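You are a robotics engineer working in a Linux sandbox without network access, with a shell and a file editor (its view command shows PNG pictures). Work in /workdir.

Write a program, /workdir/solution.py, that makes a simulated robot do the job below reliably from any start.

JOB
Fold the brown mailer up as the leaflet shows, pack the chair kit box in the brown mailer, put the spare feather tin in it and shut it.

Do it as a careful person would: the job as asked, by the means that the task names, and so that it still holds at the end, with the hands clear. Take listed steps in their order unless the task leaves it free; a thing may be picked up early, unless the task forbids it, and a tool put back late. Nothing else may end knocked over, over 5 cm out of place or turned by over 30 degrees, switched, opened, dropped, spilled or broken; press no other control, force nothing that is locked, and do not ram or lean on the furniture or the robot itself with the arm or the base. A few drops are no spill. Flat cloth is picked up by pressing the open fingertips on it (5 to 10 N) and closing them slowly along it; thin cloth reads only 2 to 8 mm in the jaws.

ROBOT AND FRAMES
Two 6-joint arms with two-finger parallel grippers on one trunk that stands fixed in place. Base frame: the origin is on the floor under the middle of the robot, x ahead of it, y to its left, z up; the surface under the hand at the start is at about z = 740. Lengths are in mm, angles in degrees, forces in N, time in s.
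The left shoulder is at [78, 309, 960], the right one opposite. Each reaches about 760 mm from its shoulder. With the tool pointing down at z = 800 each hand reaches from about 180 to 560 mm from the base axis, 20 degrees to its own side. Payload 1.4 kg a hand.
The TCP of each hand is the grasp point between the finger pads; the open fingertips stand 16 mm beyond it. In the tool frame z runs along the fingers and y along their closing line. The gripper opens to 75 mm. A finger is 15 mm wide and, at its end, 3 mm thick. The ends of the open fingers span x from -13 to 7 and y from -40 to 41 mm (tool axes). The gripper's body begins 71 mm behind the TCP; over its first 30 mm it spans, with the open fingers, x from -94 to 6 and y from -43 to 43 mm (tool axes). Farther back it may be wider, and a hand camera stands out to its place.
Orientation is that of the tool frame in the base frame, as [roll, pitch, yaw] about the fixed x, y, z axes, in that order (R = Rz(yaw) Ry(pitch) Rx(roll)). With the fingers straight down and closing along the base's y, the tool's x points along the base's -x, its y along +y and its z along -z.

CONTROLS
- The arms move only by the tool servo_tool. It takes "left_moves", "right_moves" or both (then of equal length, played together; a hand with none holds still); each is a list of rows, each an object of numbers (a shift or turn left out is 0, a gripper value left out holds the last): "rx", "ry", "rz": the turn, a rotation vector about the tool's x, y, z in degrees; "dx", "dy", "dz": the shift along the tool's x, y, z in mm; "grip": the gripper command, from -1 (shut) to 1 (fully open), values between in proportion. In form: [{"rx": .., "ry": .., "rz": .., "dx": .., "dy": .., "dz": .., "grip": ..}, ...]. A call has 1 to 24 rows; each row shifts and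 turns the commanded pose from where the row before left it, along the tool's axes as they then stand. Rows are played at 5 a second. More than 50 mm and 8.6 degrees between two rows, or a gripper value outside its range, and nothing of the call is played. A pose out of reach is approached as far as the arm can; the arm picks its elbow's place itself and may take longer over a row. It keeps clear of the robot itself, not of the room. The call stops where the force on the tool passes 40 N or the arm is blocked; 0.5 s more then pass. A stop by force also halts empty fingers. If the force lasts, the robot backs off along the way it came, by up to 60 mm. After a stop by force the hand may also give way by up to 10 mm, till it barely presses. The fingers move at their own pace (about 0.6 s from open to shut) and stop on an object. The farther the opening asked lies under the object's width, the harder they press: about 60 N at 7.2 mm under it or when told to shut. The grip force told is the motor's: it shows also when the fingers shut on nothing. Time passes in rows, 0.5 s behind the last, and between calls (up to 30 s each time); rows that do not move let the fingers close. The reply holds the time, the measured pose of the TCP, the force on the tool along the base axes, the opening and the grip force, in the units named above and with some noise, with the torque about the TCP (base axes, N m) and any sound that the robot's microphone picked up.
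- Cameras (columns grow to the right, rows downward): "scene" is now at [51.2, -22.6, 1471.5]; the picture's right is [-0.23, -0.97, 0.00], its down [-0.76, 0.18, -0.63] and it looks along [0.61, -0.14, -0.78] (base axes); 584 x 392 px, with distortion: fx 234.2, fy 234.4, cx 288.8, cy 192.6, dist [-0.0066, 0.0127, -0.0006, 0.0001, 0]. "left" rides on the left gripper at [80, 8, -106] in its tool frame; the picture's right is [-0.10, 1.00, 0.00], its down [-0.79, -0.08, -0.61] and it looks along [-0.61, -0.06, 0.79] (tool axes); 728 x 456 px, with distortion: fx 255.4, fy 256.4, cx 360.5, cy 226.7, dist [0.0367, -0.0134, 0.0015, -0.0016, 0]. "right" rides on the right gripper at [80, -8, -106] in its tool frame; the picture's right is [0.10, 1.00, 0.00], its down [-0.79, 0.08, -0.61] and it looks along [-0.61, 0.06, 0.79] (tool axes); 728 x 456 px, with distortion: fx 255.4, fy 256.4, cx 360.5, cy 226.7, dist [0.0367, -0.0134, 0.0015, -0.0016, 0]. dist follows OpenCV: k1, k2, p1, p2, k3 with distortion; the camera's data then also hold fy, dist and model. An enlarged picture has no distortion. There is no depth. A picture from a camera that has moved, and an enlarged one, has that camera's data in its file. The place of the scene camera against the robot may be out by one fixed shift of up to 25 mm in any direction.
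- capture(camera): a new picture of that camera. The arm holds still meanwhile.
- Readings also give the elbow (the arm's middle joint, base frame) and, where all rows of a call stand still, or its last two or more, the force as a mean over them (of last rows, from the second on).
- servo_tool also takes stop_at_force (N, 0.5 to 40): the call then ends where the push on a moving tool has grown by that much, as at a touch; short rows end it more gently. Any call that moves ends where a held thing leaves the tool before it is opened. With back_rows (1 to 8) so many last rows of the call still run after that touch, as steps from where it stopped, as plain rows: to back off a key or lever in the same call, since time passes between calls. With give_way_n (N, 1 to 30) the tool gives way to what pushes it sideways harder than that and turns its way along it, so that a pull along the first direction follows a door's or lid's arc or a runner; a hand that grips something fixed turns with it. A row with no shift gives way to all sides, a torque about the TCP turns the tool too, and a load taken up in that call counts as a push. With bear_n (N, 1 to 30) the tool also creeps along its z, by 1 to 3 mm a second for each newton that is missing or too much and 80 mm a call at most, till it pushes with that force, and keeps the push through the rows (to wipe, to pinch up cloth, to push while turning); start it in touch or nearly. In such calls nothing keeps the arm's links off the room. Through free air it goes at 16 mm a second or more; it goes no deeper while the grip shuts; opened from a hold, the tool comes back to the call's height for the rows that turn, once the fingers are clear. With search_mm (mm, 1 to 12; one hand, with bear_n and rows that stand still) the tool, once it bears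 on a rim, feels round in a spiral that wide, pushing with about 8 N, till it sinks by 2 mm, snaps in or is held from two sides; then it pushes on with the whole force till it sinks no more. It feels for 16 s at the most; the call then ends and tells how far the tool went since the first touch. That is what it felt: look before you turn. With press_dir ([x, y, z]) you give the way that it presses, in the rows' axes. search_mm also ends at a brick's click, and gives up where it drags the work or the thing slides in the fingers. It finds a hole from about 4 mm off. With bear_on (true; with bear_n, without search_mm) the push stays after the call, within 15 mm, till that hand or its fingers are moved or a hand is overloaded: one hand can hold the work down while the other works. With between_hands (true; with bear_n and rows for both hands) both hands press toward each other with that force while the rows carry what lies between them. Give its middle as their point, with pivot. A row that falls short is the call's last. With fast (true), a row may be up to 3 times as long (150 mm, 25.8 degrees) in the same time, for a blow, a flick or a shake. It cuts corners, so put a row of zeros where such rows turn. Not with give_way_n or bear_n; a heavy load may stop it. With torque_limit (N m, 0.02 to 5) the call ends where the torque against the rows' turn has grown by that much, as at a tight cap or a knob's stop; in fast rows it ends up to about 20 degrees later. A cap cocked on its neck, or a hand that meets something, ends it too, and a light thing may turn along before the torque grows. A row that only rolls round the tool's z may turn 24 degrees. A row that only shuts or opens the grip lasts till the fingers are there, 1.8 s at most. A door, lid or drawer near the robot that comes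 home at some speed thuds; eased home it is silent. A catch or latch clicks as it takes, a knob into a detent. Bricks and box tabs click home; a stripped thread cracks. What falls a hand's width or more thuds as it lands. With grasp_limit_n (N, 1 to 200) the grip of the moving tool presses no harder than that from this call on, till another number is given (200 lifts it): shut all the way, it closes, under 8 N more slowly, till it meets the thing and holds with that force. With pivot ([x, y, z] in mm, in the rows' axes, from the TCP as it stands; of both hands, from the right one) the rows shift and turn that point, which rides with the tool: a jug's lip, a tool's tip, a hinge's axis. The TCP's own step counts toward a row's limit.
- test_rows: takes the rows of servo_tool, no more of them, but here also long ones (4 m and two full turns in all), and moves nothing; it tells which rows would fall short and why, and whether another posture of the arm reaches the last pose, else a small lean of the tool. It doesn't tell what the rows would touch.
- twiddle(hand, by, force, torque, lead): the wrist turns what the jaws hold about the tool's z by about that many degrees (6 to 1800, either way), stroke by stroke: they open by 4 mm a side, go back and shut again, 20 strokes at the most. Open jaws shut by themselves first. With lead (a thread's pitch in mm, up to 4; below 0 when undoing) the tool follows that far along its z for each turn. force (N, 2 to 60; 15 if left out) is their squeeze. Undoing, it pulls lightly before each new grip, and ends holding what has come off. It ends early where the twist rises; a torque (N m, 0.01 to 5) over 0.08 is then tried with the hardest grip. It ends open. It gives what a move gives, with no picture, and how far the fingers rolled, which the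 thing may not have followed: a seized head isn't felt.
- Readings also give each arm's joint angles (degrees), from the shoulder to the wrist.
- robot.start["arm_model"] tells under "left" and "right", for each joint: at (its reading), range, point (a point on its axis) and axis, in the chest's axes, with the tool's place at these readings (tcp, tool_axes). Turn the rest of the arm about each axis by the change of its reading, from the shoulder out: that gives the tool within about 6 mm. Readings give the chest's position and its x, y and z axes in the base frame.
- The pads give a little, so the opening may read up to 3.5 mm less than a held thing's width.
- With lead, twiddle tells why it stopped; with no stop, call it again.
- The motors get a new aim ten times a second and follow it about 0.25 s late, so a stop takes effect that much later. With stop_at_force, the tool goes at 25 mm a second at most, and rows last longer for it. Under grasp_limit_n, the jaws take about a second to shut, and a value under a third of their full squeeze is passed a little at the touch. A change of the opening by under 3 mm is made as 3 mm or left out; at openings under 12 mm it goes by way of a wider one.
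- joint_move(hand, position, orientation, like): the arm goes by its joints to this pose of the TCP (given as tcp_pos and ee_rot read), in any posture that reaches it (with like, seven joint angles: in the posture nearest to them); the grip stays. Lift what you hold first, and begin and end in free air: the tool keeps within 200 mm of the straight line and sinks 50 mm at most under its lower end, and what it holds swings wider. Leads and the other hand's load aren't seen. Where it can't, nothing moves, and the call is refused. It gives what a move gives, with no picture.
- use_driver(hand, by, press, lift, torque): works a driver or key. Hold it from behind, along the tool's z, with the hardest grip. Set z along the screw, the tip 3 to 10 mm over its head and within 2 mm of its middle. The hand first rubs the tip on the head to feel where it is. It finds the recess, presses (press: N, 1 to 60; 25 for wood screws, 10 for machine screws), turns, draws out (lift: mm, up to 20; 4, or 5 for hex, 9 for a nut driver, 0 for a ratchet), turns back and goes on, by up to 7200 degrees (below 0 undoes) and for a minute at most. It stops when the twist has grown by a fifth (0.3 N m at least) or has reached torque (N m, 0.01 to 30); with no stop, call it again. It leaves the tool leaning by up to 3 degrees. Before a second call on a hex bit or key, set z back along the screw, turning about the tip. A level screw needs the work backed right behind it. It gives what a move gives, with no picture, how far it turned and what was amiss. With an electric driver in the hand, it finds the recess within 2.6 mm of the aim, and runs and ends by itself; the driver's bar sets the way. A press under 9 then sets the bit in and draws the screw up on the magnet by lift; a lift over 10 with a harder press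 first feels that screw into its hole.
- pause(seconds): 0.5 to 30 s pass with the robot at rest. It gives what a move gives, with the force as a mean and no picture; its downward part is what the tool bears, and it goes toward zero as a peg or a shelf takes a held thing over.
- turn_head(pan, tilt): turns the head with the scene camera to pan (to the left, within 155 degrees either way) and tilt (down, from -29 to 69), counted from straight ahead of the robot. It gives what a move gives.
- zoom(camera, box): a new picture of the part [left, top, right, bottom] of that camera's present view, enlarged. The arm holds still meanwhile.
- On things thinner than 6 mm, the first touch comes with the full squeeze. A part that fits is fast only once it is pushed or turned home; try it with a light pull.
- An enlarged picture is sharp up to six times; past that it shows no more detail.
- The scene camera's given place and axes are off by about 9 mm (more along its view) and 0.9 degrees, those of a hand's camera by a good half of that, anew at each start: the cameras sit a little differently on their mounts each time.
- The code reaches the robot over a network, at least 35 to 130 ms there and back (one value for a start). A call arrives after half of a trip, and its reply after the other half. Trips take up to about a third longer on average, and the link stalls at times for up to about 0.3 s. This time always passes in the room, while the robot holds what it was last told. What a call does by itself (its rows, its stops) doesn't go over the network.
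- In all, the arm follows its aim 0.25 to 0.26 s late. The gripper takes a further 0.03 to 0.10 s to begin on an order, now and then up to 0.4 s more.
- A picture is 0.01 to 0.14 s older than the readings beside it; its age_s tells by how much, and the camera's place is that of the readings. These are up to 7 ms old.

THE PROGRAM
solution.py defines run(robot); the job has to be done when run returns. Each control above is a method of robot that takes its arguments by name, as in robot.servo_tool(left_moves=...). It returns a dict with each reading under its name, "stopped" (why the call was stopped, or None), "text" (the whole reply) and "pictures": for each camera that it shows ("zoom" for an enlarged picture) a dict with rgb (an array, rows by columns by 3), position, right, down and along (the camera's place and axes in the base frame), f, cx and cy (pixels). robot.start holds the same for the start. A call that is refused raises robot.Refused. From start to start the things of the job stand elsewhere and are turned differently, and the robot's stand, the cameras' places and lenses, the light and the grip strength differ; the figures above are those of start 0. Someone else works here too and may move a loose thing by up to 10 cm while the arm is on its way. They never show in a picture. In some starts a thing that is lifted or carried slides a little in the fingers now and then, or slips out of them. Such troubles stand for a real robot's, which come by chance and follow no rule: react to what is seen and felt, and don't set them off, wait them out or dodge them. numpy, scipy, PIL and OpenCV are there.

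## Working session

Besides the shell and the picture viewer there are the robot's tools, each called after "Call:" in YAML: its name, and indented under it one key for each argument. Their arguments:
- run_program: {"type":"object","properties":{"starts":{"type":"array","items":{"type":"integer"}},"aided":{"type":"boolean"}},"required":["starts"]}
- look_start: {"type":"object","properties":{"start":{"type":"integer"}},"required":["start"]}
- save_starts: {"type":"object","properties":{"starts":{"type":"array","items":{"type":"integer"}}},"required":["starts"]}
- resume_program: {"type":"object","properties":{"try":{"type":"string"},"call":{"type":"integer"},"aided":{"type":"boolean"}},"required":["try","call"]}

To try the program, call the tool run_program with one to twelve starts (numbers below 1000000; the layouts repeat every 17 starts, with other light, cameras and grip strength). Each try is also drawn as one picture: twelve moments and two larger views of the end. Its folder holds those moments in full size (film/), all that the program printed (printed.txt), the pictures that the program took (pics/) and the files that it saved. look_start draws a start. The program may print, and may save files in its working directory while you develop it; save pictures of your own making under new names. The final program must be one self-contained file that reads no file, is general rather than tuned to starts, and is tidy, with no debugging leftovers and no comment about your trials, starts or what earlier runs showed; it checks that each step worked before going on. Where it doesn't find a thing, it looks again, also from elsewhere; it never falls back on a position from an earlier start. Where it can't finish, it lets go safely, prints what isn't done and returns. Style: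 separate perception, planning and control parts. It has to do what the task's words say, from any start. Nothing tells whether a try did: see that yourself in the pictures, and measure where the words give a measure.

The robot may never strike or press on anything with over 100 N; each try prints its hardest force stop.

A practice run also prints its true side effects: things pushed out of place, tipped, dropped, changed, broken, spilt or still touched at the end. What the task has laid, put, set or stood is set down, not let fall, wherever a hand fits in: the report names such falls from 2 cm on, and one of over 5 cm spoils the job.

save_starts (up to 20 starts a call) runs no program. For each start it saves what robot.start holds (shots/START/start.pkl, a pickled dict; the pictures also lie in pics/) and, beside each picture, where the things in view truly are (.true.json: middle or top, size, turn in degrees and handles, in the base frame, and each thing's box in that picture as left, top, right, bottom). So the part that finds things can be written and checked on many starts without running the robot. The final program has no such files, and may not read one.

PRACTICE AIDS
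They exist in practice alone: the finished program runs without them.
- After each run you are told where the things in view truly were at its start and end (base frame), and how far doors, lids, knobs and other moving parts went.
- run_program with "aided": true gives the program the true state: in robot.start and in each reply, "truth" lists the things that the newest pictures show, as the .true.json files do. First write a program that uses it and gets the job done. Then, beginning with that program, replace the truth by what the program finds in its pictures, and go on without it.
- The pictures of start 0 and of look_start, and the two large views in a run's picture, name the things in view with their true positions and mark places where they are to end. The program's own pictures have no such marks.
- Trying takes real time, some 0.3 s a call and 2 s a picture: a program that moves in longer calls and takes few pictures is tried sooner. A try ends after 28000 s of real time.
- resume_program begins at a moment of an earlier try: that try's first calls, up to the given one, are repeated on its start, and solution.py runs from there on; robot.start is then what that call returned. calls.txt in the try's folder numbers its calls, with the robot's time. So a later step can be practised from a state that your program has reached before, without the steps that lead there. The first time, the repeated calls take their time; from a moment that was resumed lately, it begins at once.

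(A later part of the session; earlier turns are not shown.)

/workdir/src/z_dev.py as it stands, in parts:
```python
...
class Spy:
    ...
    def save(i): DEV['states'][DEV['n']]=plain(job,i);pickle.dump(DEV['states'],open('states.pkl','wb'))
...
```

View /workdir/runs/125_start123/film.png

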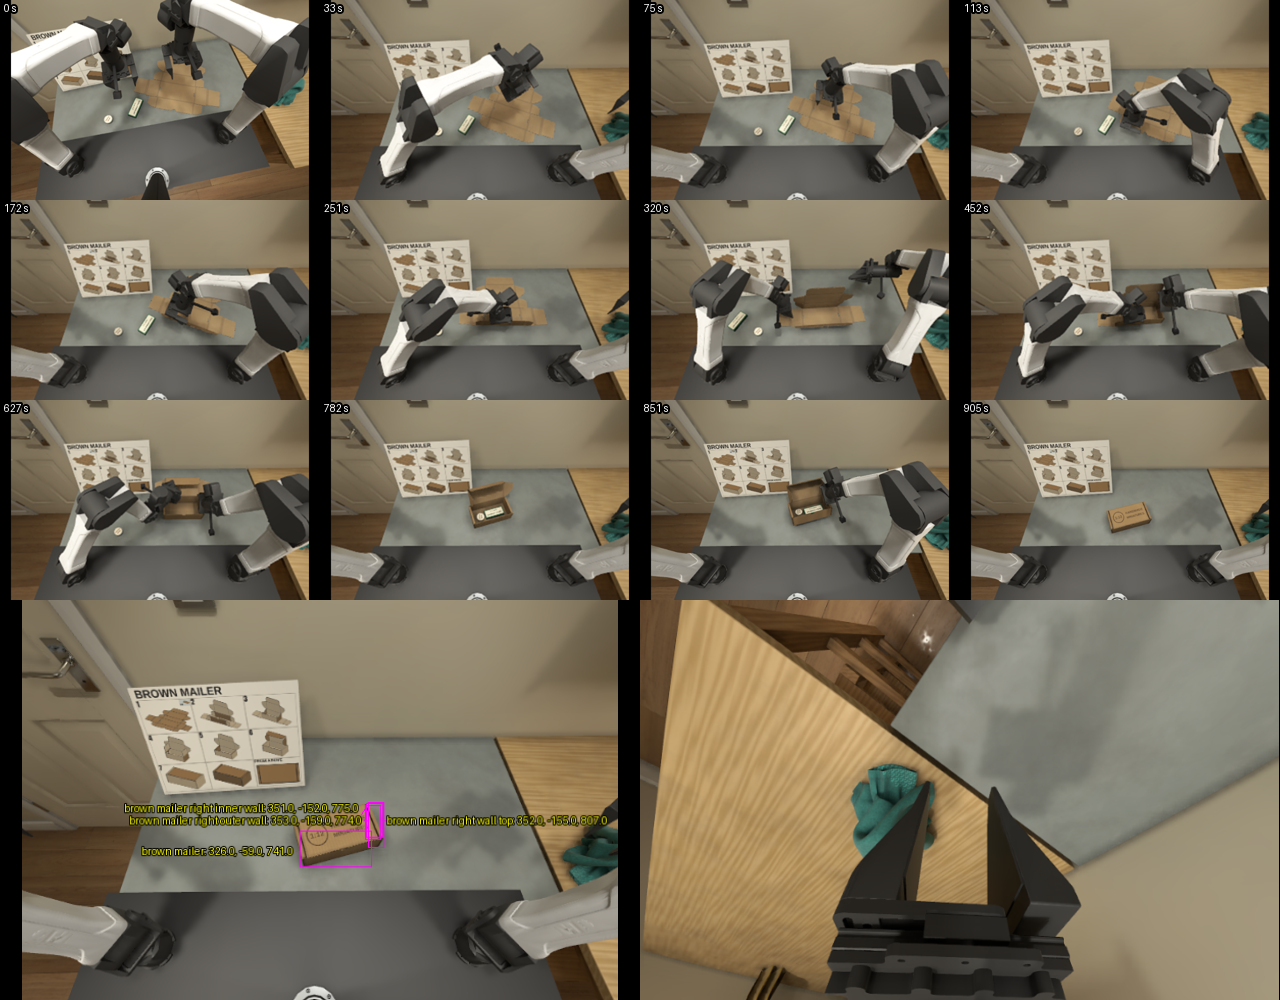

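```bash
cd /workdir; ls runs/125_start123/pics | tail -22; cat src/c_keys.py
```

```text
386_scene.json
386_scene.png
387_zoom.json
387_zoom.png
389_zoom.json
389_zoom.png
390_scene.json
390_scene.png
391_zoom.json
391_zoom.png
392_scene.json
392_scene.png
393_zoom.json
393_zoom.png
396_zoom.json
396_zoom.png
397_zoom.json
397_zoom.png
399_zoom.json
399_zoom.png
406_zoom.json
406_zoom.png

# ======================================================================================
# Planning: the strokes of the hands, in the frame of the thing they work on
# ======================================================================================

NO_FORCE = np.zeros(3)
# A key pose of the fingertips. Its point lies between them, or on one of them (finger +1 or -1). They are to push
# with force there; grip is the opening asked for, if not their width; card holds the hinge angles at that moment.
Key = namedtuple('Key', 'p R width force finger grip card', defaults=(0, NO_FORCE, 0, None, {}))


def eased(key):
    return key._replace(force=NO_FORCE)


def shifted(key, shift):
    return key._replace(p=key.p + shift, force=NO_FORCE)


def drawn_back(key, distance):
    return shifted(key, -distance * key.R[:, 2])


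def tipped(key, R, pivot, shift):
    return key._replace(p=pivot + R @ (key.p - pivot) + shift, R=R @ key.R, force=NO_FORCE)


def opened(key, width):
    return key._replace(width=width, grip=None, force=NO_FORCE)


def placed(key, spot):
    """A key of the mailer's frame in the world."""
    place = on_table(spot)
    return Key(*chain(place, key[:2]), key.width, place[1] @ key.force, key.finger, key.grip, key.card)


def asked_opening(key):
    return key.width if key.grip is None else key.grip


def spread(keys, step, degrees):
    """The keys with as many between them as it takes to keep each step, and each change of the opening, small."""
    out = keys[:1]
    for a, b in zip(keys, keys[1:]):
        n = max(steps_needed(a, b, step, degrees), int(abs(asked_opening(b) - asked_opening(a)) / 4))
        for t in np.arange(1, n + 1) / n:
            width, force, grip = (x + (y - x) * t for x, y in ((a.width, b.width), (a.force, b.force), (asked_opening(a), asked_opening(b))))
            out.append(Key(*between(a, b, t), width, force, b.finger, grip))
    return out


def push(angles, name, u, v, R, force=0):
    """The shut fingertips against the outer face of a panel, at the point (u, v) of the blank."""
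    p, inward = on_panel(angles, name, u, v)
    tips = 2.5 * abs(R[:, 1] @ inward) + 5.5 * abs(R[:, 0] @ inward)
    return Key(p - inward * (CARD / 2 + tips), R, 0, force * inward, card=angles)


def touch_down(key):
    """From above into touch; only then the force is built up."""
    return [shifted(key, 8 * Z), shifted(key, -4 * Z), key]


DRAG_LAG = 22
DRAG_KEYS = [Key(vec(u, 0, CARD), tool(azimuth, 0), 75, -8 * Z) for u in (0, 85, 165) for azimuth in (0, 45, -45)]


# ---------------------------------------------------------------- the front wall

class Stance(namedtuple('Stance', 'hand v tilt roll lean')):
    """A way to pinch the front wall: the hand, where along the wall, its sideways tilt, the side that its camera is on,
    and how far it leans inward at the end of a stroke."""

    @property
    def manner(self):
        return self.hand, self.tilt, self.roll


STANCES = [Stance(*way) for way in product(SIDE, (-60, -35, 35, 60), (0, 10, -10, 20), (0, 180), (43, 38))]
CREASE = -51.5


def pinch(stance, u, lean, width, grip=None):
    """One finger stands on the base at u and the hand leans inward about it; the other is outside the front wall.

    While the fingers squeeze, the arm also pushes inward, so that the standing finger does not slide.
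    """
    force = vec(0, 0, -18.5) if grip is None else vec(3.5, 0, -19.5 - lean / 20)
    R = tool(-90 * SIDE[stance.hand], stance.tilt, stance.roll)
    lowest_corner = 5.5 * abs(sind(stance.tilt))
    return Key(vec(u, stance.v, CARD + lowest_corner), rot(Y, lean) @ R, width, force, np.sign(R[0, 1]), grip)


def crack_stand(stance):
    return pinch(stance, CREASE + 2, -2, 70)


def crack_keys(stance, width, lean):
    """With the wall pinched from its crease to its edge, rolling the hand lifts it off the table."""
    return [pinch(stance, CREASE - WALL + width + 1, a, width, 0) for a in np.linspace(0, lean, int(lean / 8) + 1)[1:]]


def fold_keys(stance, angle):
    """The stand and the stroke that carry the front wall further from this angle, right over if it is high enough."""
    foot, most = min(42, 70 - WALL * cosd(angle)), stance.lean
    rise = np.degrees(np.arcsin(min(1, (WALL * sind(angle) + foot * sind(most)) / WALL)))
    steps = [(3, angle + 3), (most, most + min(rise, 75))] + ([(most, most + 90), (most, most + 105)] if rise > 50 else [])
    stroke = []
    for lean, wall in steps:
        width = foot * cosd(lean) + WALL * cosd(wall - lean) + 1.5 if wall - lean <= 90 else foot * sind(wall) / sind(wall - lean)
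        stroke.append(pinch(stance, CREASE + foot, lean, width, max(0, width - 12))._replace(card={'front': wall}))
    return pinch(stance, CREASE + foot, 3, min(75, foot + WALL * cosd(angle) + 12)), stroke


# ---------------------------------------------------------------- holds on the mailer

class Clamp(namedtuple('Clamp', 'hand wall along tilt roll')):
    """A grip on the front wall, or on the finished side wall that is on the hand's own side."""

    @property
    def key(self):
        s = SIDE[self.hand]
        if self.wall == 'front':
            return Key(vec(CREASE, s * self.along, 32), tool(-90 * s, self.tilt, self.roll), CARD, grip=0)
        return Key(vec(self.along, 100 * s, 32), tool(0, self.tilt), 9, grip=0)


def front_clamp(hand, along=62, tilt=26, roll=0):
    return Clamp(hand, 'front', along, tilt, roll)


def side_clamp(hand, tilt=20):
    return Clamp(hand, 'side', -6, tilt, 0)


FRONT_CLAMPS = [front_clamp(hand, v, tilt, roll) for tilt in (26, 5) for roll in (0, 180) for hand in SIDE for v in (62, -45)]


def pinned(key):
    """A clamp that also presses the mailer on the table."""
    return key._replace(p=key.p - 2 * Z, force=-6 * Z)


def clamp_entry(clamp, angles):
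    """The open fingers over the wall, which may still lean outward, and astride it."""
    if clamp.wall == 'side':
        return drawn_back(opened(clamp.key, 40), 65), opened(clamp.key, 40)
    lean = 0 if is_locked(angles, -1) else np.clip(WALL * cosd(angles.get('front', 0) - 10), 0, 40)
    astride = shifted(opened(clamp.key, min(72, 30 + 1.3 * lean)), -0.45 * lean * X)
    return shifted(astride, 55 * Z), astride


def clamp_approach(clamp, angles):
    """What the open hand needs room for on its way down to the wall."""
    return spread(list(clamp_entry(clamp, angles)), 35, 90)[:-1]


# ---------------------------------------------------------------- the back wall

LIFT_CLAMP = front_clamp('left', 45, 20)
LIFTED = tipped(LIFT_CLAMP.key, rot(X, -17) @ rot(Y, -12), vec(CREASE, 45, 0), vec(-3, 0, 70))
BASE_HOLD = Key(vec(-12, 20, CARD + 1), tool(-90, 22), 50, -20 * Z, card={'back': 74})
FLAP_HOLD = Key(vec(0, 158, CARD), tool(-90, 24, -90), 0, -22 * Z)
# Wall angle, distance from the crease, v, length of finger beyond that point, azimuth, tilt, force.
ROD = [(14, 190, -87, 45, 64, 68, 1), (30, 190, -87, 45, 66, 74, 1.4), (50, 190, -87, 45, 68, 76, 1.4),
       (65, 190, -87, 45, 68, 74, 1.4), (80, 188, -87, 45, 70, 70, 1.4), (95, 185, -87, 45, 72, 64, 1.4),
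       (108, 180, -85, 35, 80, 56, 1.5), (117, 160, -65, 5, 88, 50, 1.5), (121, 110, -58, 0, 88, 44, 1.5),
       (124, 58, -55, 0, 88, 40, 2)]


def rod_key(angle, distance, v, beyond, azimuth, tilt, force):
    """The shut fingers lie like a rod behind the lid, which is the lever for the back wall."""
    R = tool(azimuth, tilt, 90)
    key = push({'back': angle}, 'back', -CREASE + distance, v, R, force)
    inward = vec(-sind(angle), 0, cosd(angle))
    return key._replace(p=key.p + beyond * (R[:, 2] - 0.25 * abs(R[:, 1] @ inward) * inward))


def rod_at(angle):
    return eased(rod_key(*[np.interp(angle, [row[0] for row in ROD], column) for column in zip(*ROD)]))


def rod_entry():
    """Level along the table, under the lid's right edge."""
    key = eased(rod_key(*ROD[0]))
    key, ahead = key._replace(p=key.p * [1, 1, 0] + 16 * Z), rot(Z, ROD[0][4]) @ X
    return [shifted(key, 30 * Z - 125 * ahead), shifted(key, -70 * ahead), key]


def overbend_keys(rows=((140, 60, 4), (154, 62, 6), (166, 62, 8), (172, 62, 11))):
    """Card springs back by two fifths of its bend, so the wall is pressed almost flat."""
    return [push({'back': angle}, 'back', -CREASE + distance, -55, tool(88, 36, 90), force) for angle, distance, force in rows]


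def upright_keys(angle):
    """Pushes a back wall that was knocked outward upright again."""
    return [push({'back': a}, 'back', 101.5, -88, tool(110, 40, 130), force) for a, force in ((angle - 18, 0), (angle, 2), (98, 2))]


# ---------------------------------------------------------------- the ears and the side walls

# Ear angle, height on the wall, azimuth, tilt, roll (as for the right side), force. The first angle counts from the ear's own.
EARS = {
    ('front ear', -1): [(-22, 28, 70, 41, 180), (10, 28, 66, 42, 178), (40, 26, 68, 41, 178), (70, 24, 74, 40, 180),
                        (100, 22, 82, 39, 185), (125, 20, 85, 38, 185), (152, 20, 87, 37, 185)],
    ('back ear', -1): [(-22, 18, 120, 32, 114), (10, 18, 112, 36, 108), (40, 18, 94, 48, 93), (70, 18, 87, 56, 90),
                       (100, 18, 82, 62, 90), (125, 18, 67, 64, 92), (150, 18, 57, 66, 89)],
    ('front ear', 1): [(-22, 34, 16, 26, -80), (10, 34, 49, 34, -59), (40, 34, 72, 44, -51), (70, 34, 89, 55, -47),
                       (100, 34, 101, 61, -45), (125, 36, 108, 64, -45), (148, 38, 115, 65, -41)],
    ('back ear', 1): [(-22, 24, 110, 53, 104), (10, 24, 110, 53, 104), (40, 24, 98, 55, 102), (70, 24, 87, 59, 99),
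                      (100, 24, 81, 62, 96), (125, 26, 73, 63, 99), (148, 28, 64, 63, 103)]}


def ear_keys(name, angles):
    s, end, keys = name[1], 1 if name[0] == 'back ear' else -1, []
    for (angle, height, azimuth, tilt, roll), force in zip(EARS[name], (0, 4.5, 4, 3, 2.5, 2, 2)):
        angle += 0 if keys else angles.get(name, 0)
        if not keys or angle > angles.get(name, 0):
            keys.append(push({**angles, name: angle}, name, end * (height - CREASE), s * 135, tool(-s * azimuth, tilt, -s * roll), force))
    return keys


def side_tool(s, lean, tilt):
    return rot(X, -s * lean) @ tool(0, tilt)


def flap_lift(clamp, s):
    """The holding hand tips the mailer so that the side flap leaves the table."""
    if clamp.wall == 'front':
        return tipped(clamp.key, rot(X, 5 * s), vec(0, -230 * s, 0), 3 * Z)
    return tipped(clamp.key, rot(X, 4 * s), vec(0, -104 * s, 0), 8 * Z)


def flap_entry(s):
    return [Key(vec(-8, s * v, z), side_tool(s, 58, 12)) for v, z in ((262, 24), (256, 9), (221, 9))]


def roll_keys(s):
    """The inner finger carries the side flap up and over the ears; then the outer one backs the outer wall."""
    keys = []
    for outer, bend, along, lean, width, force, u, tilt in (
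            (6, 4, 46, 58, 0, 1.5, -8, 12), (22, 8, 46, 62, 0, 1.5, -8, 10), (45, 10, 42, 66, 0, 1.5, -8, 10),
            (66, 10, 32, 66, 0, 1.5, -10, 15), (88, 12, 22, 64, 10, 3, -12, 22), (90, 40, 20, 54, 30, 4, -14, 28),
            (90, 70, 19, 44, 44, 4, -15, 30), (90, 100, 19, 34, 46, 4, -15, 30), (89, 122, 26, 22, None, 2, -15, 31),
            (89, 145, 34, 10, None, 0, -14, 32)):
        top = min(90, max(bend / 2, bend - 8))
        angles, R = {('outer', s): outer, ('top', s): top, ('inner', s): bend - top}, side_tool(s, lean, tilt)
        (p, inward), across, grip = on_panel(angles, ('inner', s), u, s * (175.2 + along), 0), -s * R[:, 1], None
        if width is None:
            wall, normal = on_panel(angles, ('outer', s), u, s * 120, 0)
            width = (p - wall) @ normal / (across @ normal)
            grip = width + 2 - (bend - 95) / 6
        keys.append(Key(p - across * width / 2 - inward * 2.5 * max(0, across @ inward), R, width, force * inward, grip=grip))
    return keys


def lock_keys(s, roll=22):
    """Down beside the inner wall, press its tab over the base, and roll inward till the tab drops into its slot."""
    R = side_tool(s, 0, 36)
    reach = [Key(vec(-6, s * 90, 30), side_tool(s, 5, 34), 31), Key(vec(2, s * 88, 14), side_tool(s, 2, 36), 37)]
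    press = [Key(vec(2, s * (105 - width / 2), 15), R, width) for width in (34, 9)]
    rolled = []
    for angle in np.linspace(2, roll, 6):
        width = 9.4 + 52 * sind(angle)
        key = Key(vec(3, s * (104.7 - width / 2), 15), R, width, grip=width - 8)
        rolled.append(tipped(key, rot(X, s * angle), vec(0, s * 104.8, 66.6), 0))
    return reach + press, rolled, Key(vec(-3, s * 98, 30), R, 40), Key(vec(-11, s * 98, 90), R, 40)


def seat_key(s):
    """The fingertips on top of a locked wall, to press its tab all the way into the slot."""
    return Key(vec(-6, s * 96.5, WALL + 5), side_tool(s, 0, 26), 0, -12 * Z)


# ---------------------------------------------------------------- the lid and the goods

TRAY = {**locked_side(1), **locked_side(-1)}
GRIP_FORCE = {'kit': 20, 'tin': 15}
SLOTS = {'kit': vec(0, -25, CARD), 'tin': vec(0, 54, CARD)}
RELEASE = 55


def tuck_key(angles):
    """The jaws on both faces of the tuck flap, coming over its free edge from the left."""
    p, R = panel_poses(angles)['tuck']
    z = -Y * sind(40) - R[:, 0] * cosd(40)
    x = np.cross(R[:, 2], z)
    x = x * np.sign(x[1])
    return Key(p + R @ [242.3, 50, CARD / 2], np.c_[x, np.cross(z, x), z], CARD, grip=0, card=angles)


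def tuck_keys(rows=((-15, 20), (-30, 45), (-45, 75), (-55, 100), (-60, 120), (-62, 135))):
    return [tuck_key({**TRAY, 'lid': lid, 'tuck': tuck}) for lid, tuck in rows]


def wing_keys(s, angles):
    """The lid gives way while the wing is pushed round, so the stroke leads it."""
    name, keys = ('wing', s), []
    for angle, out, lead, force in ((-34, 45, 0, 0), (10, 43, 9, 3), (52, 42, 10, 3.3), (84, 43, 4, 3), (110, 43, -3, 3),
                                    (140, 42, -10, 3), (167, 42, -15, 3)):
        angle += 0 if keys else angles.get(name, 0)
        if not keys or angle > angles.get(name, 0) - 8:
            keys.append(push({**angles, 'lid': angles['lid'] + lead, name: angle}, name, 170.5, s * (92.3 + out), tool(-s * 50, 66), force))
    return keys


def shut_keys(angles):
    """The open fingers fork over the crease between lid and tuck flap: one lowers the lid, the other steers the flap in."""
    def point(lid, tuck, along, clear=0):
        return on_panel({**TRAY, 'back': 89, 'lid': lid, 'tuck': tuck}, 'tuck' if along > 0 else 'lid', 216.3 + along, 0, -clear)[0]

    def fork(lid, tuck, middle, y, width, force):
        z = np.cross(Y, y) * cosd(34) - Y * sind(34)
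        return Key(middle, np.c_[np.cross(y, z), y, z], width, -force * Z, card={'lid': lid, 'tuck': tuck})

    def one(lid, tuck, along, slope, width, force, clear=1.5):
        y = vec(cosd(slope), 0, sind(slope))
        return fork(lid, tuck, point(lid, tuck, along, clear) + y * np.sign(along) * width / 2, y, width, force)

    def both(lid, tuck, back, force):
        a, b = point(lid, tuck, -back), point(lid, tuck, 35)
        key = fork(lid, tuck, (a + b) / 2, (a - b) / norm(a - b), norm(a - b) - 1, force)
        return key._replace(p=key.p - 1.5 * key.R[:, 2])
    lid, tuck = angles['lid'], angles['tuck']
    return [one(lid, tuck, 35, -8, 52, 2, 5.5), one(lid + 8, 92, 35, -8, 50, 2), one(max(0, lid + 10), 104, 35, -8, 44, 2),
            both(max(15, lid + 12), 106, 20, 3), both(30, 108, 24, 3), both(45, 112, 26, 3.5), both(56, 115, 26, 3.5),
            both(62, 115, 26, 3.5), both(67, 114, 26, 3.5), one(70, 110, -26, 26, 56, 5), one(76, 100, -26, 22, 75, 5),
            one(84, 100, -26, 15, 75, 7), one(92, 100, -26, 10, 75, 7), one(92, 100, -26, 10, 75, 14)]


def slot_for(name, packed):
    """The goods lie in a row that has to leave room for the lid's wings at both ends."""
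    return SLOTS[name] + (packed['kit'][1] - SLOTS['kit'][1]) * Y if name == 'tin' else SLOTS[name]


def packing_ways(slot, inside):
    """Low round the left wing, over the left wall, and down in front of the tuck flap's edge."""
    down = [slot + 25 * Z, slot - 2 * Z]
    over = [*np.linspace((-16, 140, 92), slot + (-16, 0, 89), 3), slot + (-10, 0, 55)]
    lane = [(130, 250, 30), (45, 244, 30), (21, 234, 30), (6, 218, 30), (3, 190, 35)]
    ways = [[lane[max(i, entry)] for i in range(len(lane))] + [(0, 175, 92), *over, *down] for entry in range(len(lane))]
    return np.array([down] if inside else ways)


def grasp_key(point, azimuth, tilt, lean=0):
    """The jaws round a good whose underside's middle is at the point; the kit box lies along the azimuth."""
    return Key(point + (6 + lean / 2) * Z, rot(Y, lean) @ tool(azimuth, tilt), KIT_SIZE[1], grip=0)


# ---------------------------------------------------------------- the stages of the job

# What a stage needs room for: the keys of the working hand, those that the other hand holds the mailer with, and
# the mailer's shape; and the spot on the table that suits both arms best where nothing is in the way.
Stage = namedtuple('Stage', 'hand keys holds shape best clamp', defaults=(None, None))
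WORK_SPOT = vec(372, -135, 2)
RAISED_BACK = {'back': 88, ('back ear', 1): -33, ('back ear', -1): -33}


def front_wall_stage(stance):
    stand, stroke = fold_keys(stance, 45)
    return Stage(stance.hand, [crack_stand(stance), crack_keys(stance, 62, stance.lean)[-1], stand, *stroke[1:3],
                               shifted(opened(stroke[2], 75), 40 * Z), shifted(crack_stand(stance), 50 * Z)], [], {'front': 55})


def lay_out_stages():
    shape, stages = {'front': 90, **RAISED_BACK}, {}
    rod = [rod_key(*row) for row in ROD]
    stages['back'] = Stage('right', rod_entry() + rod + overbend_keys() + [drawn_back(rod_at(72), 90)],
                           [LIFTED, BASE_HOLD, FLAP_HOLD], {'front': 75}, vec(342, -140, 0), LIFT_CLAMP)

    def held(name, clamp, keys, best, holds=()):
        stages[name] = Stage(OTHER[clamp.hand], keys, [*holds, clamp_approach(clamp, shape)[-1], pinned(clamp.key)], shape, best, clamp)
    for s, clamp in ((-1, front_clamp('left')), (1, side_clamp('right', 34))):
        for name in (('front ear', s), ('back ear', s)):
            stroke = ear_keys(name, shape)
            held(name, clamp, [drawn_back(stroke[0], 30)] + stroke, WORK_SPOT)
        reach, rolled, _, clear = lock_keys(s)
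        held(('inner', s), clamp, flap_entry(s) + roll_keys(s) + reach + [rolled[-1], clear]
             + ([drawn_back(upright_keys(80)[0], 30)] + upright_keys(80) if s < 0 else []), WORK_SPOT, [flap_lift(clamp, s)])
        shape = {**shape, **locked_side(s)}
    held('tuck', side_clamp('right', 34), [drawn_back(tuck_key(TRAY), 60)] + tuck_keys(), WORK_SPOT)
    shape = {**shape, 'lid': -24, 'tuck': 70}
    points = [slot + z * Z for slot in SLOTS.values() for z in (0, 60)] + [vec(6, 218, 30)]
    stages['pack'] = Stage('left', [grasp_key(point, -90, 15) for point in points], [], shape, vec(364, -88, 29))
    for s, clamp in ((1, side_clamp('right')), (-1, front_clamp('left', 50))):
        stroke = wing_keys(s, shape)
        held(('wing', s), clamp, [shifted(stroke[0], s * 38 * Y)] + stroke, vec(352, -68, 17))
    shape = {**shape, ('wing', 1): 100, ('wing', -1): 100}
    stroke = shut_keys(shape)
    stages['lid'] = Stage('left', [shifted(stroke[0], 35 * Z)] + stroke, [], shape, vec(342, -54, 17))
    return stages


STAGES = lay_out_stages()
```

```bash
cd /workdir; cat src/c_plan.py; sed -n 18,80p src/d_move.py
```

```text
# ======================================================================================
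# Planning: where the work fits, and the ways through free air
# ======================================================================================

AMPLE = 10
SIGHTINGS = 12
NEAR_BODY = 270
RADII = {'kit': norm(KIT_SIZE[:2]) / 2, 'tin': TIN_SIZE[0] / 2}
SPOT_SEARCH = mesh(range(-70, 71, 14), range(-270, 141, 22), range(-21, 29, 7)), mesh(range(-9, 10, 3), range(-15, 16, 5), range(-4, 5, 2))
PARKED = {hand: solve(hand, (vec(215, 520 * s, 1000), tool(55 * s, 0))) for hand, s in SIDE.items()}


class Room:
    """The table and the things on and around it that the hands and the mailer must keep off."""

    def __init__(self, table, leaflet):
        self.table, self.leaflet, self.goods = table, leaflet, {}

    def gap(self, points, goods=()):
        """Distance from the leaflet with its stand, the wall behind the table, the clutter to its right, and these goods."""
        x, y, z = np.moveaxis(apply(inverse(on_table(self.leaflet)), points), -1, 0)
        beyond = np.stack([z * sind(30) - x * cosd(30), x - 215, np.abs(y) - 212, z - 260], -1)
        gaps = [norm(np.maximum(beyond, 0)) + np.minimum(beyond.max(-1), 0), self.table[0] + TABLE_SIZE[0] - points[..., 0],
                np.maximum(points[..., 1] - self.table[1] + 70, z - 15)]
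        return np.min(gaps + [self.good_gap(name, points) for name in goods], 0)

    def good_gap(self, name, points):
        half = SIZES[name] / 2
        return box_gap(apply(inverse(on_table(self.goods[name])), points) - Z * half[2], half)

    def inside(self, points):
        """How far points lie inside the table's edges."""
        return -box_gap(points[..., :2] - self.table - TABLE_SIZE / 2, TABLE_SIZE / 2)


def joint_aim(calibration, key, place=WORLD):
    """The joint readings at a key, and the aim beyond them at which the soft arm gives the key's force."""
    p, R = chain(place, key[:2])
    contact = TIP + Y * key.finger * (key.width / 2 + 1)
    q = calibration.joints_for((p - R @ contact, R))
    return q, pressing(calibration.hand, q, contact, turn(place[1], key.force))


def least(checks, count, floor=-12):
    """The least of several margins for each of count cases; hopeless cases are not examined further."""
    margin = np.full(count, float(AMPLE))
    for check in checks[::3] + checks[1::3] + checks[2::3]:
        alive = np.flatnonzero(margin > floor)
        if len(alive):
            margin[alive] = np.minimum(margin[alive], check(alive))
    return margin


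class Planner:
    """Judges places and ways by their margin: the least of the gaps (mm) and of the joints' reserves (degrees)."""

    def __init__(self, calibrations, room):
        self.calibrations, self.room, self.best_spots, self.parked = calibrations, room, {}, set()
        self.slipped, self.body_room = Counter(), 4

    def shy_from_body(self):
        self.body_room, self.best_spots = min(self.body_room + 5, 19), {}

    def key_margin(self, hand, key, shape, spots, goods=(), beside=None):
        """The margin of one key with the mailer at each spot, while the other hand is at the key beside."""
        place, calibration = on_table(spots), self.calibrations[hand]
        q, aim = joint_aim(calibration, key, place)
        points, radii = arm_shape(hand, calibration.posture(q), key.width)
        arm = points[:, -ARM_BALLS:]
        card = card_gap(stacked(panel_poses({**shape, **key.card})), apply(inverse(place), arm).reshape(-1, 3))
        margins = [joint_margin(q), joint_margin(aim) + 2, trunk_gap(hand, aim, key.width) - self.body_room,
                   (self.room.gap(points, goods) - radii).min(-1) - 12,
                   (np.minimum(card.reshape(len(spots), -1), arm[..., 2] - TABLE_Z) - radii[-ARM_BALLS:]).min(-1) + 2]
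        if key.force[2] < -7 and key.p[2] < 10:
            margins.append(self.room.inside(chain(place, key[:2])[0]) - 6)
        if beside:
            other = self.calibrations[OTHER[hand]]
            others, sizes = arm_shape(OTHER[hand], other.posture(joint_aim(other, beside, place)[0]), beside.width)
            margins += [(norm(a[:, -ARM_BALLS:, None] - b[:, None, ::2]) - radii[-ARM_BALLS:, None] - sizes[::2]).min((1, 2)) - 15
                        for a, b in ((points, others), (others, points))]
        return np.min(margins, 0)

    def card_margin(self, shape, spots, goods=()):
        place = on_table(spots)
        points = apply(place, card_points(shape))
        return np.minimum(np.minimum(self.room.gap(points, goods) - 8, plate_gap(points)).min(-1), self.room.inside(place[0]) - 25)

    def margin(self, stage, spots, goods=()):
        spots = np.atleast_2d(spots)
        work = [(OTHER[stage.hand], key, None) for key in stage.holds]
        work += [(stage.hand, key, stage.holds[-1] if stage.holds and i % 3 == 1 else None) for i, key in enumerate(stage.keys)]
        return least([lambda i: self.card_margin(stage.shape, spots[i], goods)]
                     + [lambda i, job=job: self.key_margin(*job[:2], stage.shape, spots[i], goods, job[2]) for job in work], len(spots))

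    def best_spot(self, stage):
        if id(stage) not in self.best_spots:
            best = stage.best
            for offsets in SPOT_SEARCH if self.margin(stage, best)[0] < AMPLE - 2 else ():
                spots = best + offsets
                best = spots[np.argmax(self.margin(stage, spots) - apart(spots, stage.best) / 45)]
            self.best_spots[id(stage)] = best
        return self.best_spots[id(stage)]

    def will_do(self, stage, now, best, lenience):
        """Whether the mailer is nearly as well off where it is as at the best spot."""
        here, there = self.margin(stage, [now, best], self.parked & set(self.room.goods))
        return apart(now, stage.best) < apart(best, stage.best) + 28 + 6 * lenience and here > min(there, 8) - 3 - 2 * lenience

    def in_the_way(self, margin):
        """The goods that spoil a margin, which is given as a function of the goods that count."""
        return [name for name in self.room.goods if margin([name])[0] < min(margin([])[0], -4 if name in self.parked else 3)]

    def parking_places(self, name):
        """Free places for a good beside all that the left hand sweeps through in the stages."""
        calibration, radius = self.calibrations['left'], RADII[name]
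        q = np.array([joint_aim(calibration, key, on_table(self.best_spot(stage)))[0]
                      for stage in STAGES.values() if stage.hand == 'left' for key in stage.keys])
        swept, radii = arm_shape('left', calibration.posture(q), 0)
        points = mesh(np.arange(NEAR_BODY - 35 + radius, 500, 20), range(200, 400, 20), [TABLE_Z])
        beside = np.maximum(norm(swept[..., :2] - points[:, None, None, :2]) - radius, 0)
        gap = (np.hypot(beside, np.maximum(swept[..., 2] - TABLE_Z - SIZES[name][2], 0)) - radii).min((1, 2))
        others = self.room.gap(points + 10 * Z, [other for other in self.room.goods if other != name])
        points = points[(gap > 17) & (others > radius + 25) & (self.room.inside(points) > 40)]
        if not len(points):
            raise Trouble(f'there is no free place for the {name}')
        return points[np.argsort(np.abs(points[:, 0] - NEAR_BODY - 45))[:16]]

    def drag(self, shape, start, end):
        """The hand and the key that can best slide the flat blank between two spots."""
        return max(product(SIDE, DRAG_KEYS), key=lambda way: self.leg_margin(way[0], [way[1]], shape, start, end)[0])

    def front_wall_place(self, now, enough):
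        """A stance for the front wall, and where the flat blank has to be dragged for it.

        A tilted hand holds the card's edge less surely, and a way of pinching that has slipped is likely to slip again.
        """
        for spots in (now[None], now + mesh(range(-140, 141, 14), range(-140, 141, 20), [0])):
            best = -np.inf, None, None, None
            for stance in STANCES if len(spots) == 1 else [s for s in STANCES if abs(s.v) > 50]:
                doubt = 7 * (abs(stance.tilt) > 15) + 3.5 * self.slipped[stance.manner]
                margin = self.margin(front_wall_stage(stance), spots) - min(doubt, 14)
                merit = margin - apart(spots, now) / 40 - abs(stance.tilt) / 8 + stance.lean / 2.5
                if merit.max() > best[0]:
                    best = merit.max(), stance, spots[merit.argmax()], margin[merit.argmax()]
            if best[3] > enough:
                break
        return best[1:3]

    def leg_margin(self, hand, keys, shape, starts, ends, goods=()):
        """The margin of moving the mailer straight between spots with a hand at these keys."""
        starts, ends = np.broadcast_arrays(np.atleast_2d(starts), ends)
        allowance = np.maximum(6 - self.card_margin(shape, starts, goods), 0)
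        checks = []
        for t in np.linspace(0, 1, 7):
            spots = starts + (ends - starts) * t
            checks.append(lambda i, spots=spots, t=t: self.card_margin(shape, spots[i], goods) + allowance[i] * (1 - t) + 2)
            checks += [lambda i, spots=spots, key=key: self.key_margin(hand, key, shape, spots[i], goods) for key in keys]
        return least(checks, len(starts), -9)

    def carries(self, clamps, shape, start, goal):
        """One or two legs (clamp, end spot) that take the mailer to the goal; the clamps come in order of preference."""
        def rate(starts, ends):
            margins = np.array([np.minimum(self.leg_margin(c.hand, [c.key, *clamp_approach(c, shape)], shape, starts, ends), 5)
                                - i / 20 for i, c in enumerate(clamps)])
            return margins.max(0), margins.argmax(0)
        (margin,), (choice,) = rate(start, goal)
        if margin > 1:
            return [(clamps[choice], goal)]
        vias = (start + goal) / 2 + mesh(range(-60, 61, 30), range(-100, 101, 40), np.array([-0.5, -0.25, 0, 0.25, 0.5]) * (goal - start)[2])
        (first, a), (second, b) = rate(start, vias), rate(vias, goal)
        i = np.argmax(np.minimum(first, second) - (apart(vias, start) + apart(vias, goal)) / 200)
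        if max(margin, min(first[i], second[i])) < -8:
            raise Trouble('no way was found to move the mailer')
        return [(clamps[a[i]], vias[i]), (clamps[b[i]], goal)] if min(first[i], second[i]) > margin else [(clamps[choice], goal)]

    def viewpoints(self, hand, mount, spot, random):
        """Widely differing joint angles from which a hand's camera sees the flat blank past its fingers, in an order with short ways."""
        n = 8000
        R = rot(Z, random.uniform(-180, 180, n)) @ rot(Y, 180 - random.uniform(0, 68, n)) @ rot(Z, random.uniform(-180, 180, n))
        along = turn(R, mount[1] @ (0, -sind(10), cosd(10)))
        target = apply(on_table(spot + (WORK_SPOT - spot) * [0.5, 0.5, 0]), random.uniform([-10, -90, 0], [120, 90, 0], (n, 3)))
        p = target - along * random.uniform(230, 390, (n, 1)) - R @ mount[0]
        q = self.calibrations[hand].joints_for((p, R))
        q = q[(along[:, 2] < -0.6) & (joint_margin(q) > 10) & (q[:, 2] < 150) & (p[:, 0] > 240) & (p[:, 2] < 1000)]
        points, radii = arm_shape(hand, self.calibrations[hand].posture(q), 75)
        clear = (np.minimum(self.room.gap(points) - 60, points[..., 2] - TABLE_Z - 85) - radii).min(-1)
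        q = q[(clear > 0) & (trunk_gap(hand, q, 75) > 20) & ((points[..., 1] * SIDE[hand] - radii).min(-1) > -420)]
        if len(q) < 2 * SIGHTINGS:
            raise Trouble(f'the {hand} hand cannot look at the blank')
        chosen = [PARKED[hand]]
        for _ in range(SIGHTINGS + 6):
            chosen.append(q[norm((q[:, None] - chosen) * [1.5, 1.5, 1.5, 1, 1, 0.6]).min(1).argmax()])
        for i in range(1, SIGHTINGS):
            chosen[i:SIGHTINGS + 1] = sorted(chosen[i:SIGHTINGS + 1], key=lambda q: np.abs(q - chosen[i - 1]).max())
        return chosen[1:]


class Space:
    """Free air as it is at one moment for one hand, between the room, the mailer and the other arm."""

    def __init__(self, planner, hand, spot, angles, other_arm, goods):
        self.hand, self.calibration, self.room, self.goods = hand, planner.calibrations[hand], planner.room, goods
        self.doubt = 0 if self.calibration.fitted else 35
        self.to_mailer, self.card, rim = inverse(on_table(spot)), stacked(panel_poses(angles)), card_points(angles)
        self.extent = rim.min(0) - 70, rim.max(0) + 70
        points, radii = other_arm
        self.other_hand, self.other_balls = cKDTree(points[radii == 0]), (points[radii > 0], radii[radii > 0])

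    def clearance(self, q, width):
        points, radii = arm_shape(self.hand, self.calibration.posture(q), width, True)
        local = apply(self.to_mailer, points)
        gaps = np.minimum(self.room.gap(points) - 10, local[..., 2])
        near = ((local > self.extent[0]) & (local < self.extent[1])).all(-1)
        gaps[near] = np.minimum(gaps[near], card_gap(self.card, local[near]))
        for name in self.goods:
            gaps = np.minimum(gaps, self.room.good_gap(name, points))
        some = (radii > 0) | (np.arange(len(radii)) % 4 == 0)
        other = np.minimum(self.other_hand.query(points[:, some], distance_upper_bound=110)[0],
                           (norm(points[:, some, None] - self.other_balls[0]) - self.other_balls[1]).min(-1))
        return np.min([(gaps - radii).min(-1) - self.doubt, (other - radii[some]).min(-1) - 18, trunk_gap(self.hand, q, width) + 4], 0)

    def route(self, start, goal, width, random, need=16):
        """Joint angles to pass, in straight lines, from start to goal."""
        ends = np.array([start, goal])
        at_ends = self.clearance(ends, width)

        def free(a, b):
            samples = random.permutation(np.linspace(a, b, int(np.abs(a - b).max() / 2.5) + 3)[1:-1])
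            for q in np.split(samples, [4, 14]):
                needs = np.minimum((at_ends - 2 + 0.3 * np.abs(q[:, None] - ends).max(-1)).min(-1), need)
                if len(q) and (self.clearance(q, width) < needs).any():
                    return False
            return True
        if free(start, goal):
            return [goal]
        p, R = forward(self.hand, ends)[:2]
        vias = [q for lift in (60 * Z, -70 * R[:, :, 2], 140 * Z) for q in solve(self.hand, (p + lift, R))]
        vias += [start + (goal - start) * random.random() + random.normal(size=6) * (5 + i / 14) for i in range(600)]
        reached = [], []
        for via in vias:
            via = np.clip(via, JOINT_RANGE[:, 0] + 3, JOINT_RANGE[:, 1] - 3)
            if self.clearance(via[None], width)[0] < need:
                continue
            links = [free(end, via) for end in ends]
            if all(links):
                return [via, goal]
            for side in np.flatnonzero(links):
                reached[side].append(via)
                for partner in sorted(reached[1 - side], key=lambda q: norm(q - via))[:5]:
                    if free(via, partner):
                        return ([partner, via] if side else [via, partner]) + [goal]
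        raise Trouble(f'no free way was found for the {self.hand} hand')

    def carry(self, name, start, yaw, opening, rise, ends):
        """The keys (in the world) that come down by rise, grasp a good and take it, low, along the best of these ends.

        An end is a list of points for the good and its azimuth at them, or None where any will do.
        Near the robot's body the hand may lean away from it.
        """
        options, turns = [], range(0, 360, 180 if name == 'kit' else 30)
        for points, final in ends:
            low = np.linspace(start + 30 * Z, points[0], 8)
            low[1:-1, 0] = np.maximum(low[1:-1, 0], NEAR_BODY + np.interp(low[1:-1, 1], [100, 200], [-55, 35]))
            way, shares = [start, *low, *points[1:]], np.r_[0, np.linspace(0, 1, 8), np.ones(len(points) - 1)]
            for tilt, turned, lean in product((15, 0, 28), turns, (0, 7) if start[0] < NEAR_BODY + 50 else (0,)):
                azimuth = turned + (yaw if name == 'kit' else final or 0)
                for spin in (0, 40, -40) if final is None else wrap(final - azimuth) + np.array([0, 360, -360]):
                    keys = [grasp_key(point, azimuth + spin * t, tilt, lean * (1 - t)) for point, t in zip(way, shares)]
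                    cost = abs(spin) / 60 + norm(np.diff(way, axis=0)).sum() / 150 + (tilt > 20) * 2 + lean / 2
                    options.append(([shifted(keys[0], rise)] + keys, cost))
        poses = [np.array([[key[i] for key in keys] for keys, cost in options]) for i in (0, 1)]
        q = self.calibration.joints_for((poses[0] - poses[1] @ TIP, poses[1]))
        costs = np.array([cost for keys, cost in options]) + norm(np.maximum(16 - joint_margin(q), 0))
        best = np.inf, None
        for i in np.argsort(costs)[:120]:
            if costs[i] < best[0] and min(*joint_margin(q[i]), *trunk_gap('left', q[i, :2], opening), *trunk_gap('left', q[i], RELEASE)) > 3:
                gaps = np.r_[self.clearance(q[i, :2], opening), self.clearance(q[i, 2:], RELEASE)] + 10 * (poses[0][i, :, 2] < TABLE_Z + 20)
                gaps = np.r_[gaps, self.clearance((q[i, 2:-2] + q[i, 3:-1]) / 2, RELEASE)]
                if gaps.min() > 2:
                    best = min(best, (costs[i] + norm(np.maximum(16 - gaps, 0)), i))
        if best[1] is None:
            raise NoWay(f'no way was found to carry the {name}')
        return options[best[1]][0]


class Rig:
    """Turns keys into rows. Rows are relative, so it keeps what each hand was last told."""

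    def __init__(self, robot):
        self.robot, self.reading, self.clicks, self.adrift = robot, robot.start, 0, set()
        self.calibrations = {hand: Calibration(hand) for hand in SIDE}
        self.aims = {hand: Aim(*self.pose(hand), self.width(hand)) for hand in SIDE}

    def pose(self, hand):
        return vec(*self.reading[hand + '_tcp_pos']), Rotation.from_euler('xyz', self.reading[hand + '_ee_rot'], degrees=True).as_matrix()

    def width(self, hand):
        return self.reading[hand + '_width']

    def posture(self, hand):
        return self.calibrations[hand].posture(solve(hand, self.pose(hand)))

    def shape(self, hand):
        return arm_shape(hand, self.posture(hand), self.width(hand), True)

    def in_sight(self):
        """Points and radii that cover what the scene camera sees of the robot."""
        upper_arms = [(np.linspace(*self.posture(hand).joints[1:3], 9), np.full(9, 40)) for hand in SIDE]
        return [*map(self.shape, SIDE), *upper_arms, (apply(self.calibrations['right'].base, PLATE), np.full(len(PLATE), 8))]

    def note(self, reply):
        self.reading = reply
        self.clicks += bool(re.search(r'heard.*click', reply['text']))
        return reply['text']

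    def pause(self, seconds):
        self.note(self.robot.pause(seconds=seconds))

    def play(self, hand, aims, pinching=False, slips=0, **options):
        """Plays the aims; card that slips out of a mere pinch is no reason to give up."""
        while aims:
            batch, aims = aims[:24], aims[24:]
            rows = [row_between(a, b) for a, b in zip([self.aims[hand]] + batch, batch)]
            text = self.note(self.robot.servo_tool(**{hand + '_moves': rows}, **options))
            self.aims[hand] = batch[-1]
            if self.reading['stopped']:
                holding, row = self.aims[OTHER[hand]], re.search(r'stopped in row (\d+)', text)
                self.aims = {h: Aim(*self.pose(h), min(self.aims[h].opening, self.width(h)) if h == hand else holding.opening) for h in SIDE}
                self.adrift.update(SIDE)
                if not (pinching and row and 'left the tool' in text and slips < 5):
                    raise Trouble(f'the {hand} hand was stopped: {self.reading["stopped"]}')
                slips, rest = slips + 1, batch[int(row.group(1)) - 1:] + aims
                self.play(OTHER[hand], straight(self.aims[OTHER[hand]], holding, 10, 5), True, slips)
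                aims = straight(self.aims[hand]._replace(opening=rest[0].opening), rest[0], 9, 5) + rest[1:]
            elif 'out of reach' in text:
                p, R = self.pose(hand)
                self.aims[hand] = Aim(batch[-1].p if 'short by 0.0 mm' in text else p, R, batch[-1].opening)
                self.adrift.add(hand)
                if aims or steps_needed(self.aims[hand], batch[-1], 25, 10) > 1:
                    raise (TooNear if "robot's body" in text else Trouble)(f'the {hand} hand fell short')

    def move(self, hand, keys, step=12, degrees=5, **options):
        """Through keys that are given in the world."""
        aims = [self.aims[hand]]
        for key in spread(list(keys), step, degrees):
            q = np.clip(joint_aim(self.calibrations[hand], key)[1], *JOINT_RANGE.T)
```

```bash
cd /workdir; ls runs/125_start123/pics | grep png | tail -22 | tr '\n' ' '; python -c "
from PIL import Image,ImageDraw
import glob
fs=[f for f in sorted(glob.glob('runs/125_start123/pics/*zoom.png'))][-14:]
fs=fs[1:4]+fs[4:6]+fs[-7:]
W,H=420,300
im=Image.new('RGB',(W*4,H*3))
for i,f in enumerate(fs):
    a=Image.open(f).convert('RGB');a.thumbnail((W,H));ImageDraw.Draw(a).text((3,3),f[-12:],fill='yellow');im.paste(a,(i%4*W,i//4*H))
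im.save('work/m1.png')"
```

```text
355_zoom.png 356_zoom.png 360_zoom.png 364_zoom.png 369_zoom.png 375_zoom.png 376_zoom.png 379_zoom.png 383_zoom.png 384_scene.png 385_zoom.png 386_scene.png 387_zoom.png 389_zoom.png 390_scene.png 391_zoom.png 392_scene.png 393_zoom.png 396_zoom.png 397_zoom.png 399_zoom.png 406_zoom.png 
```

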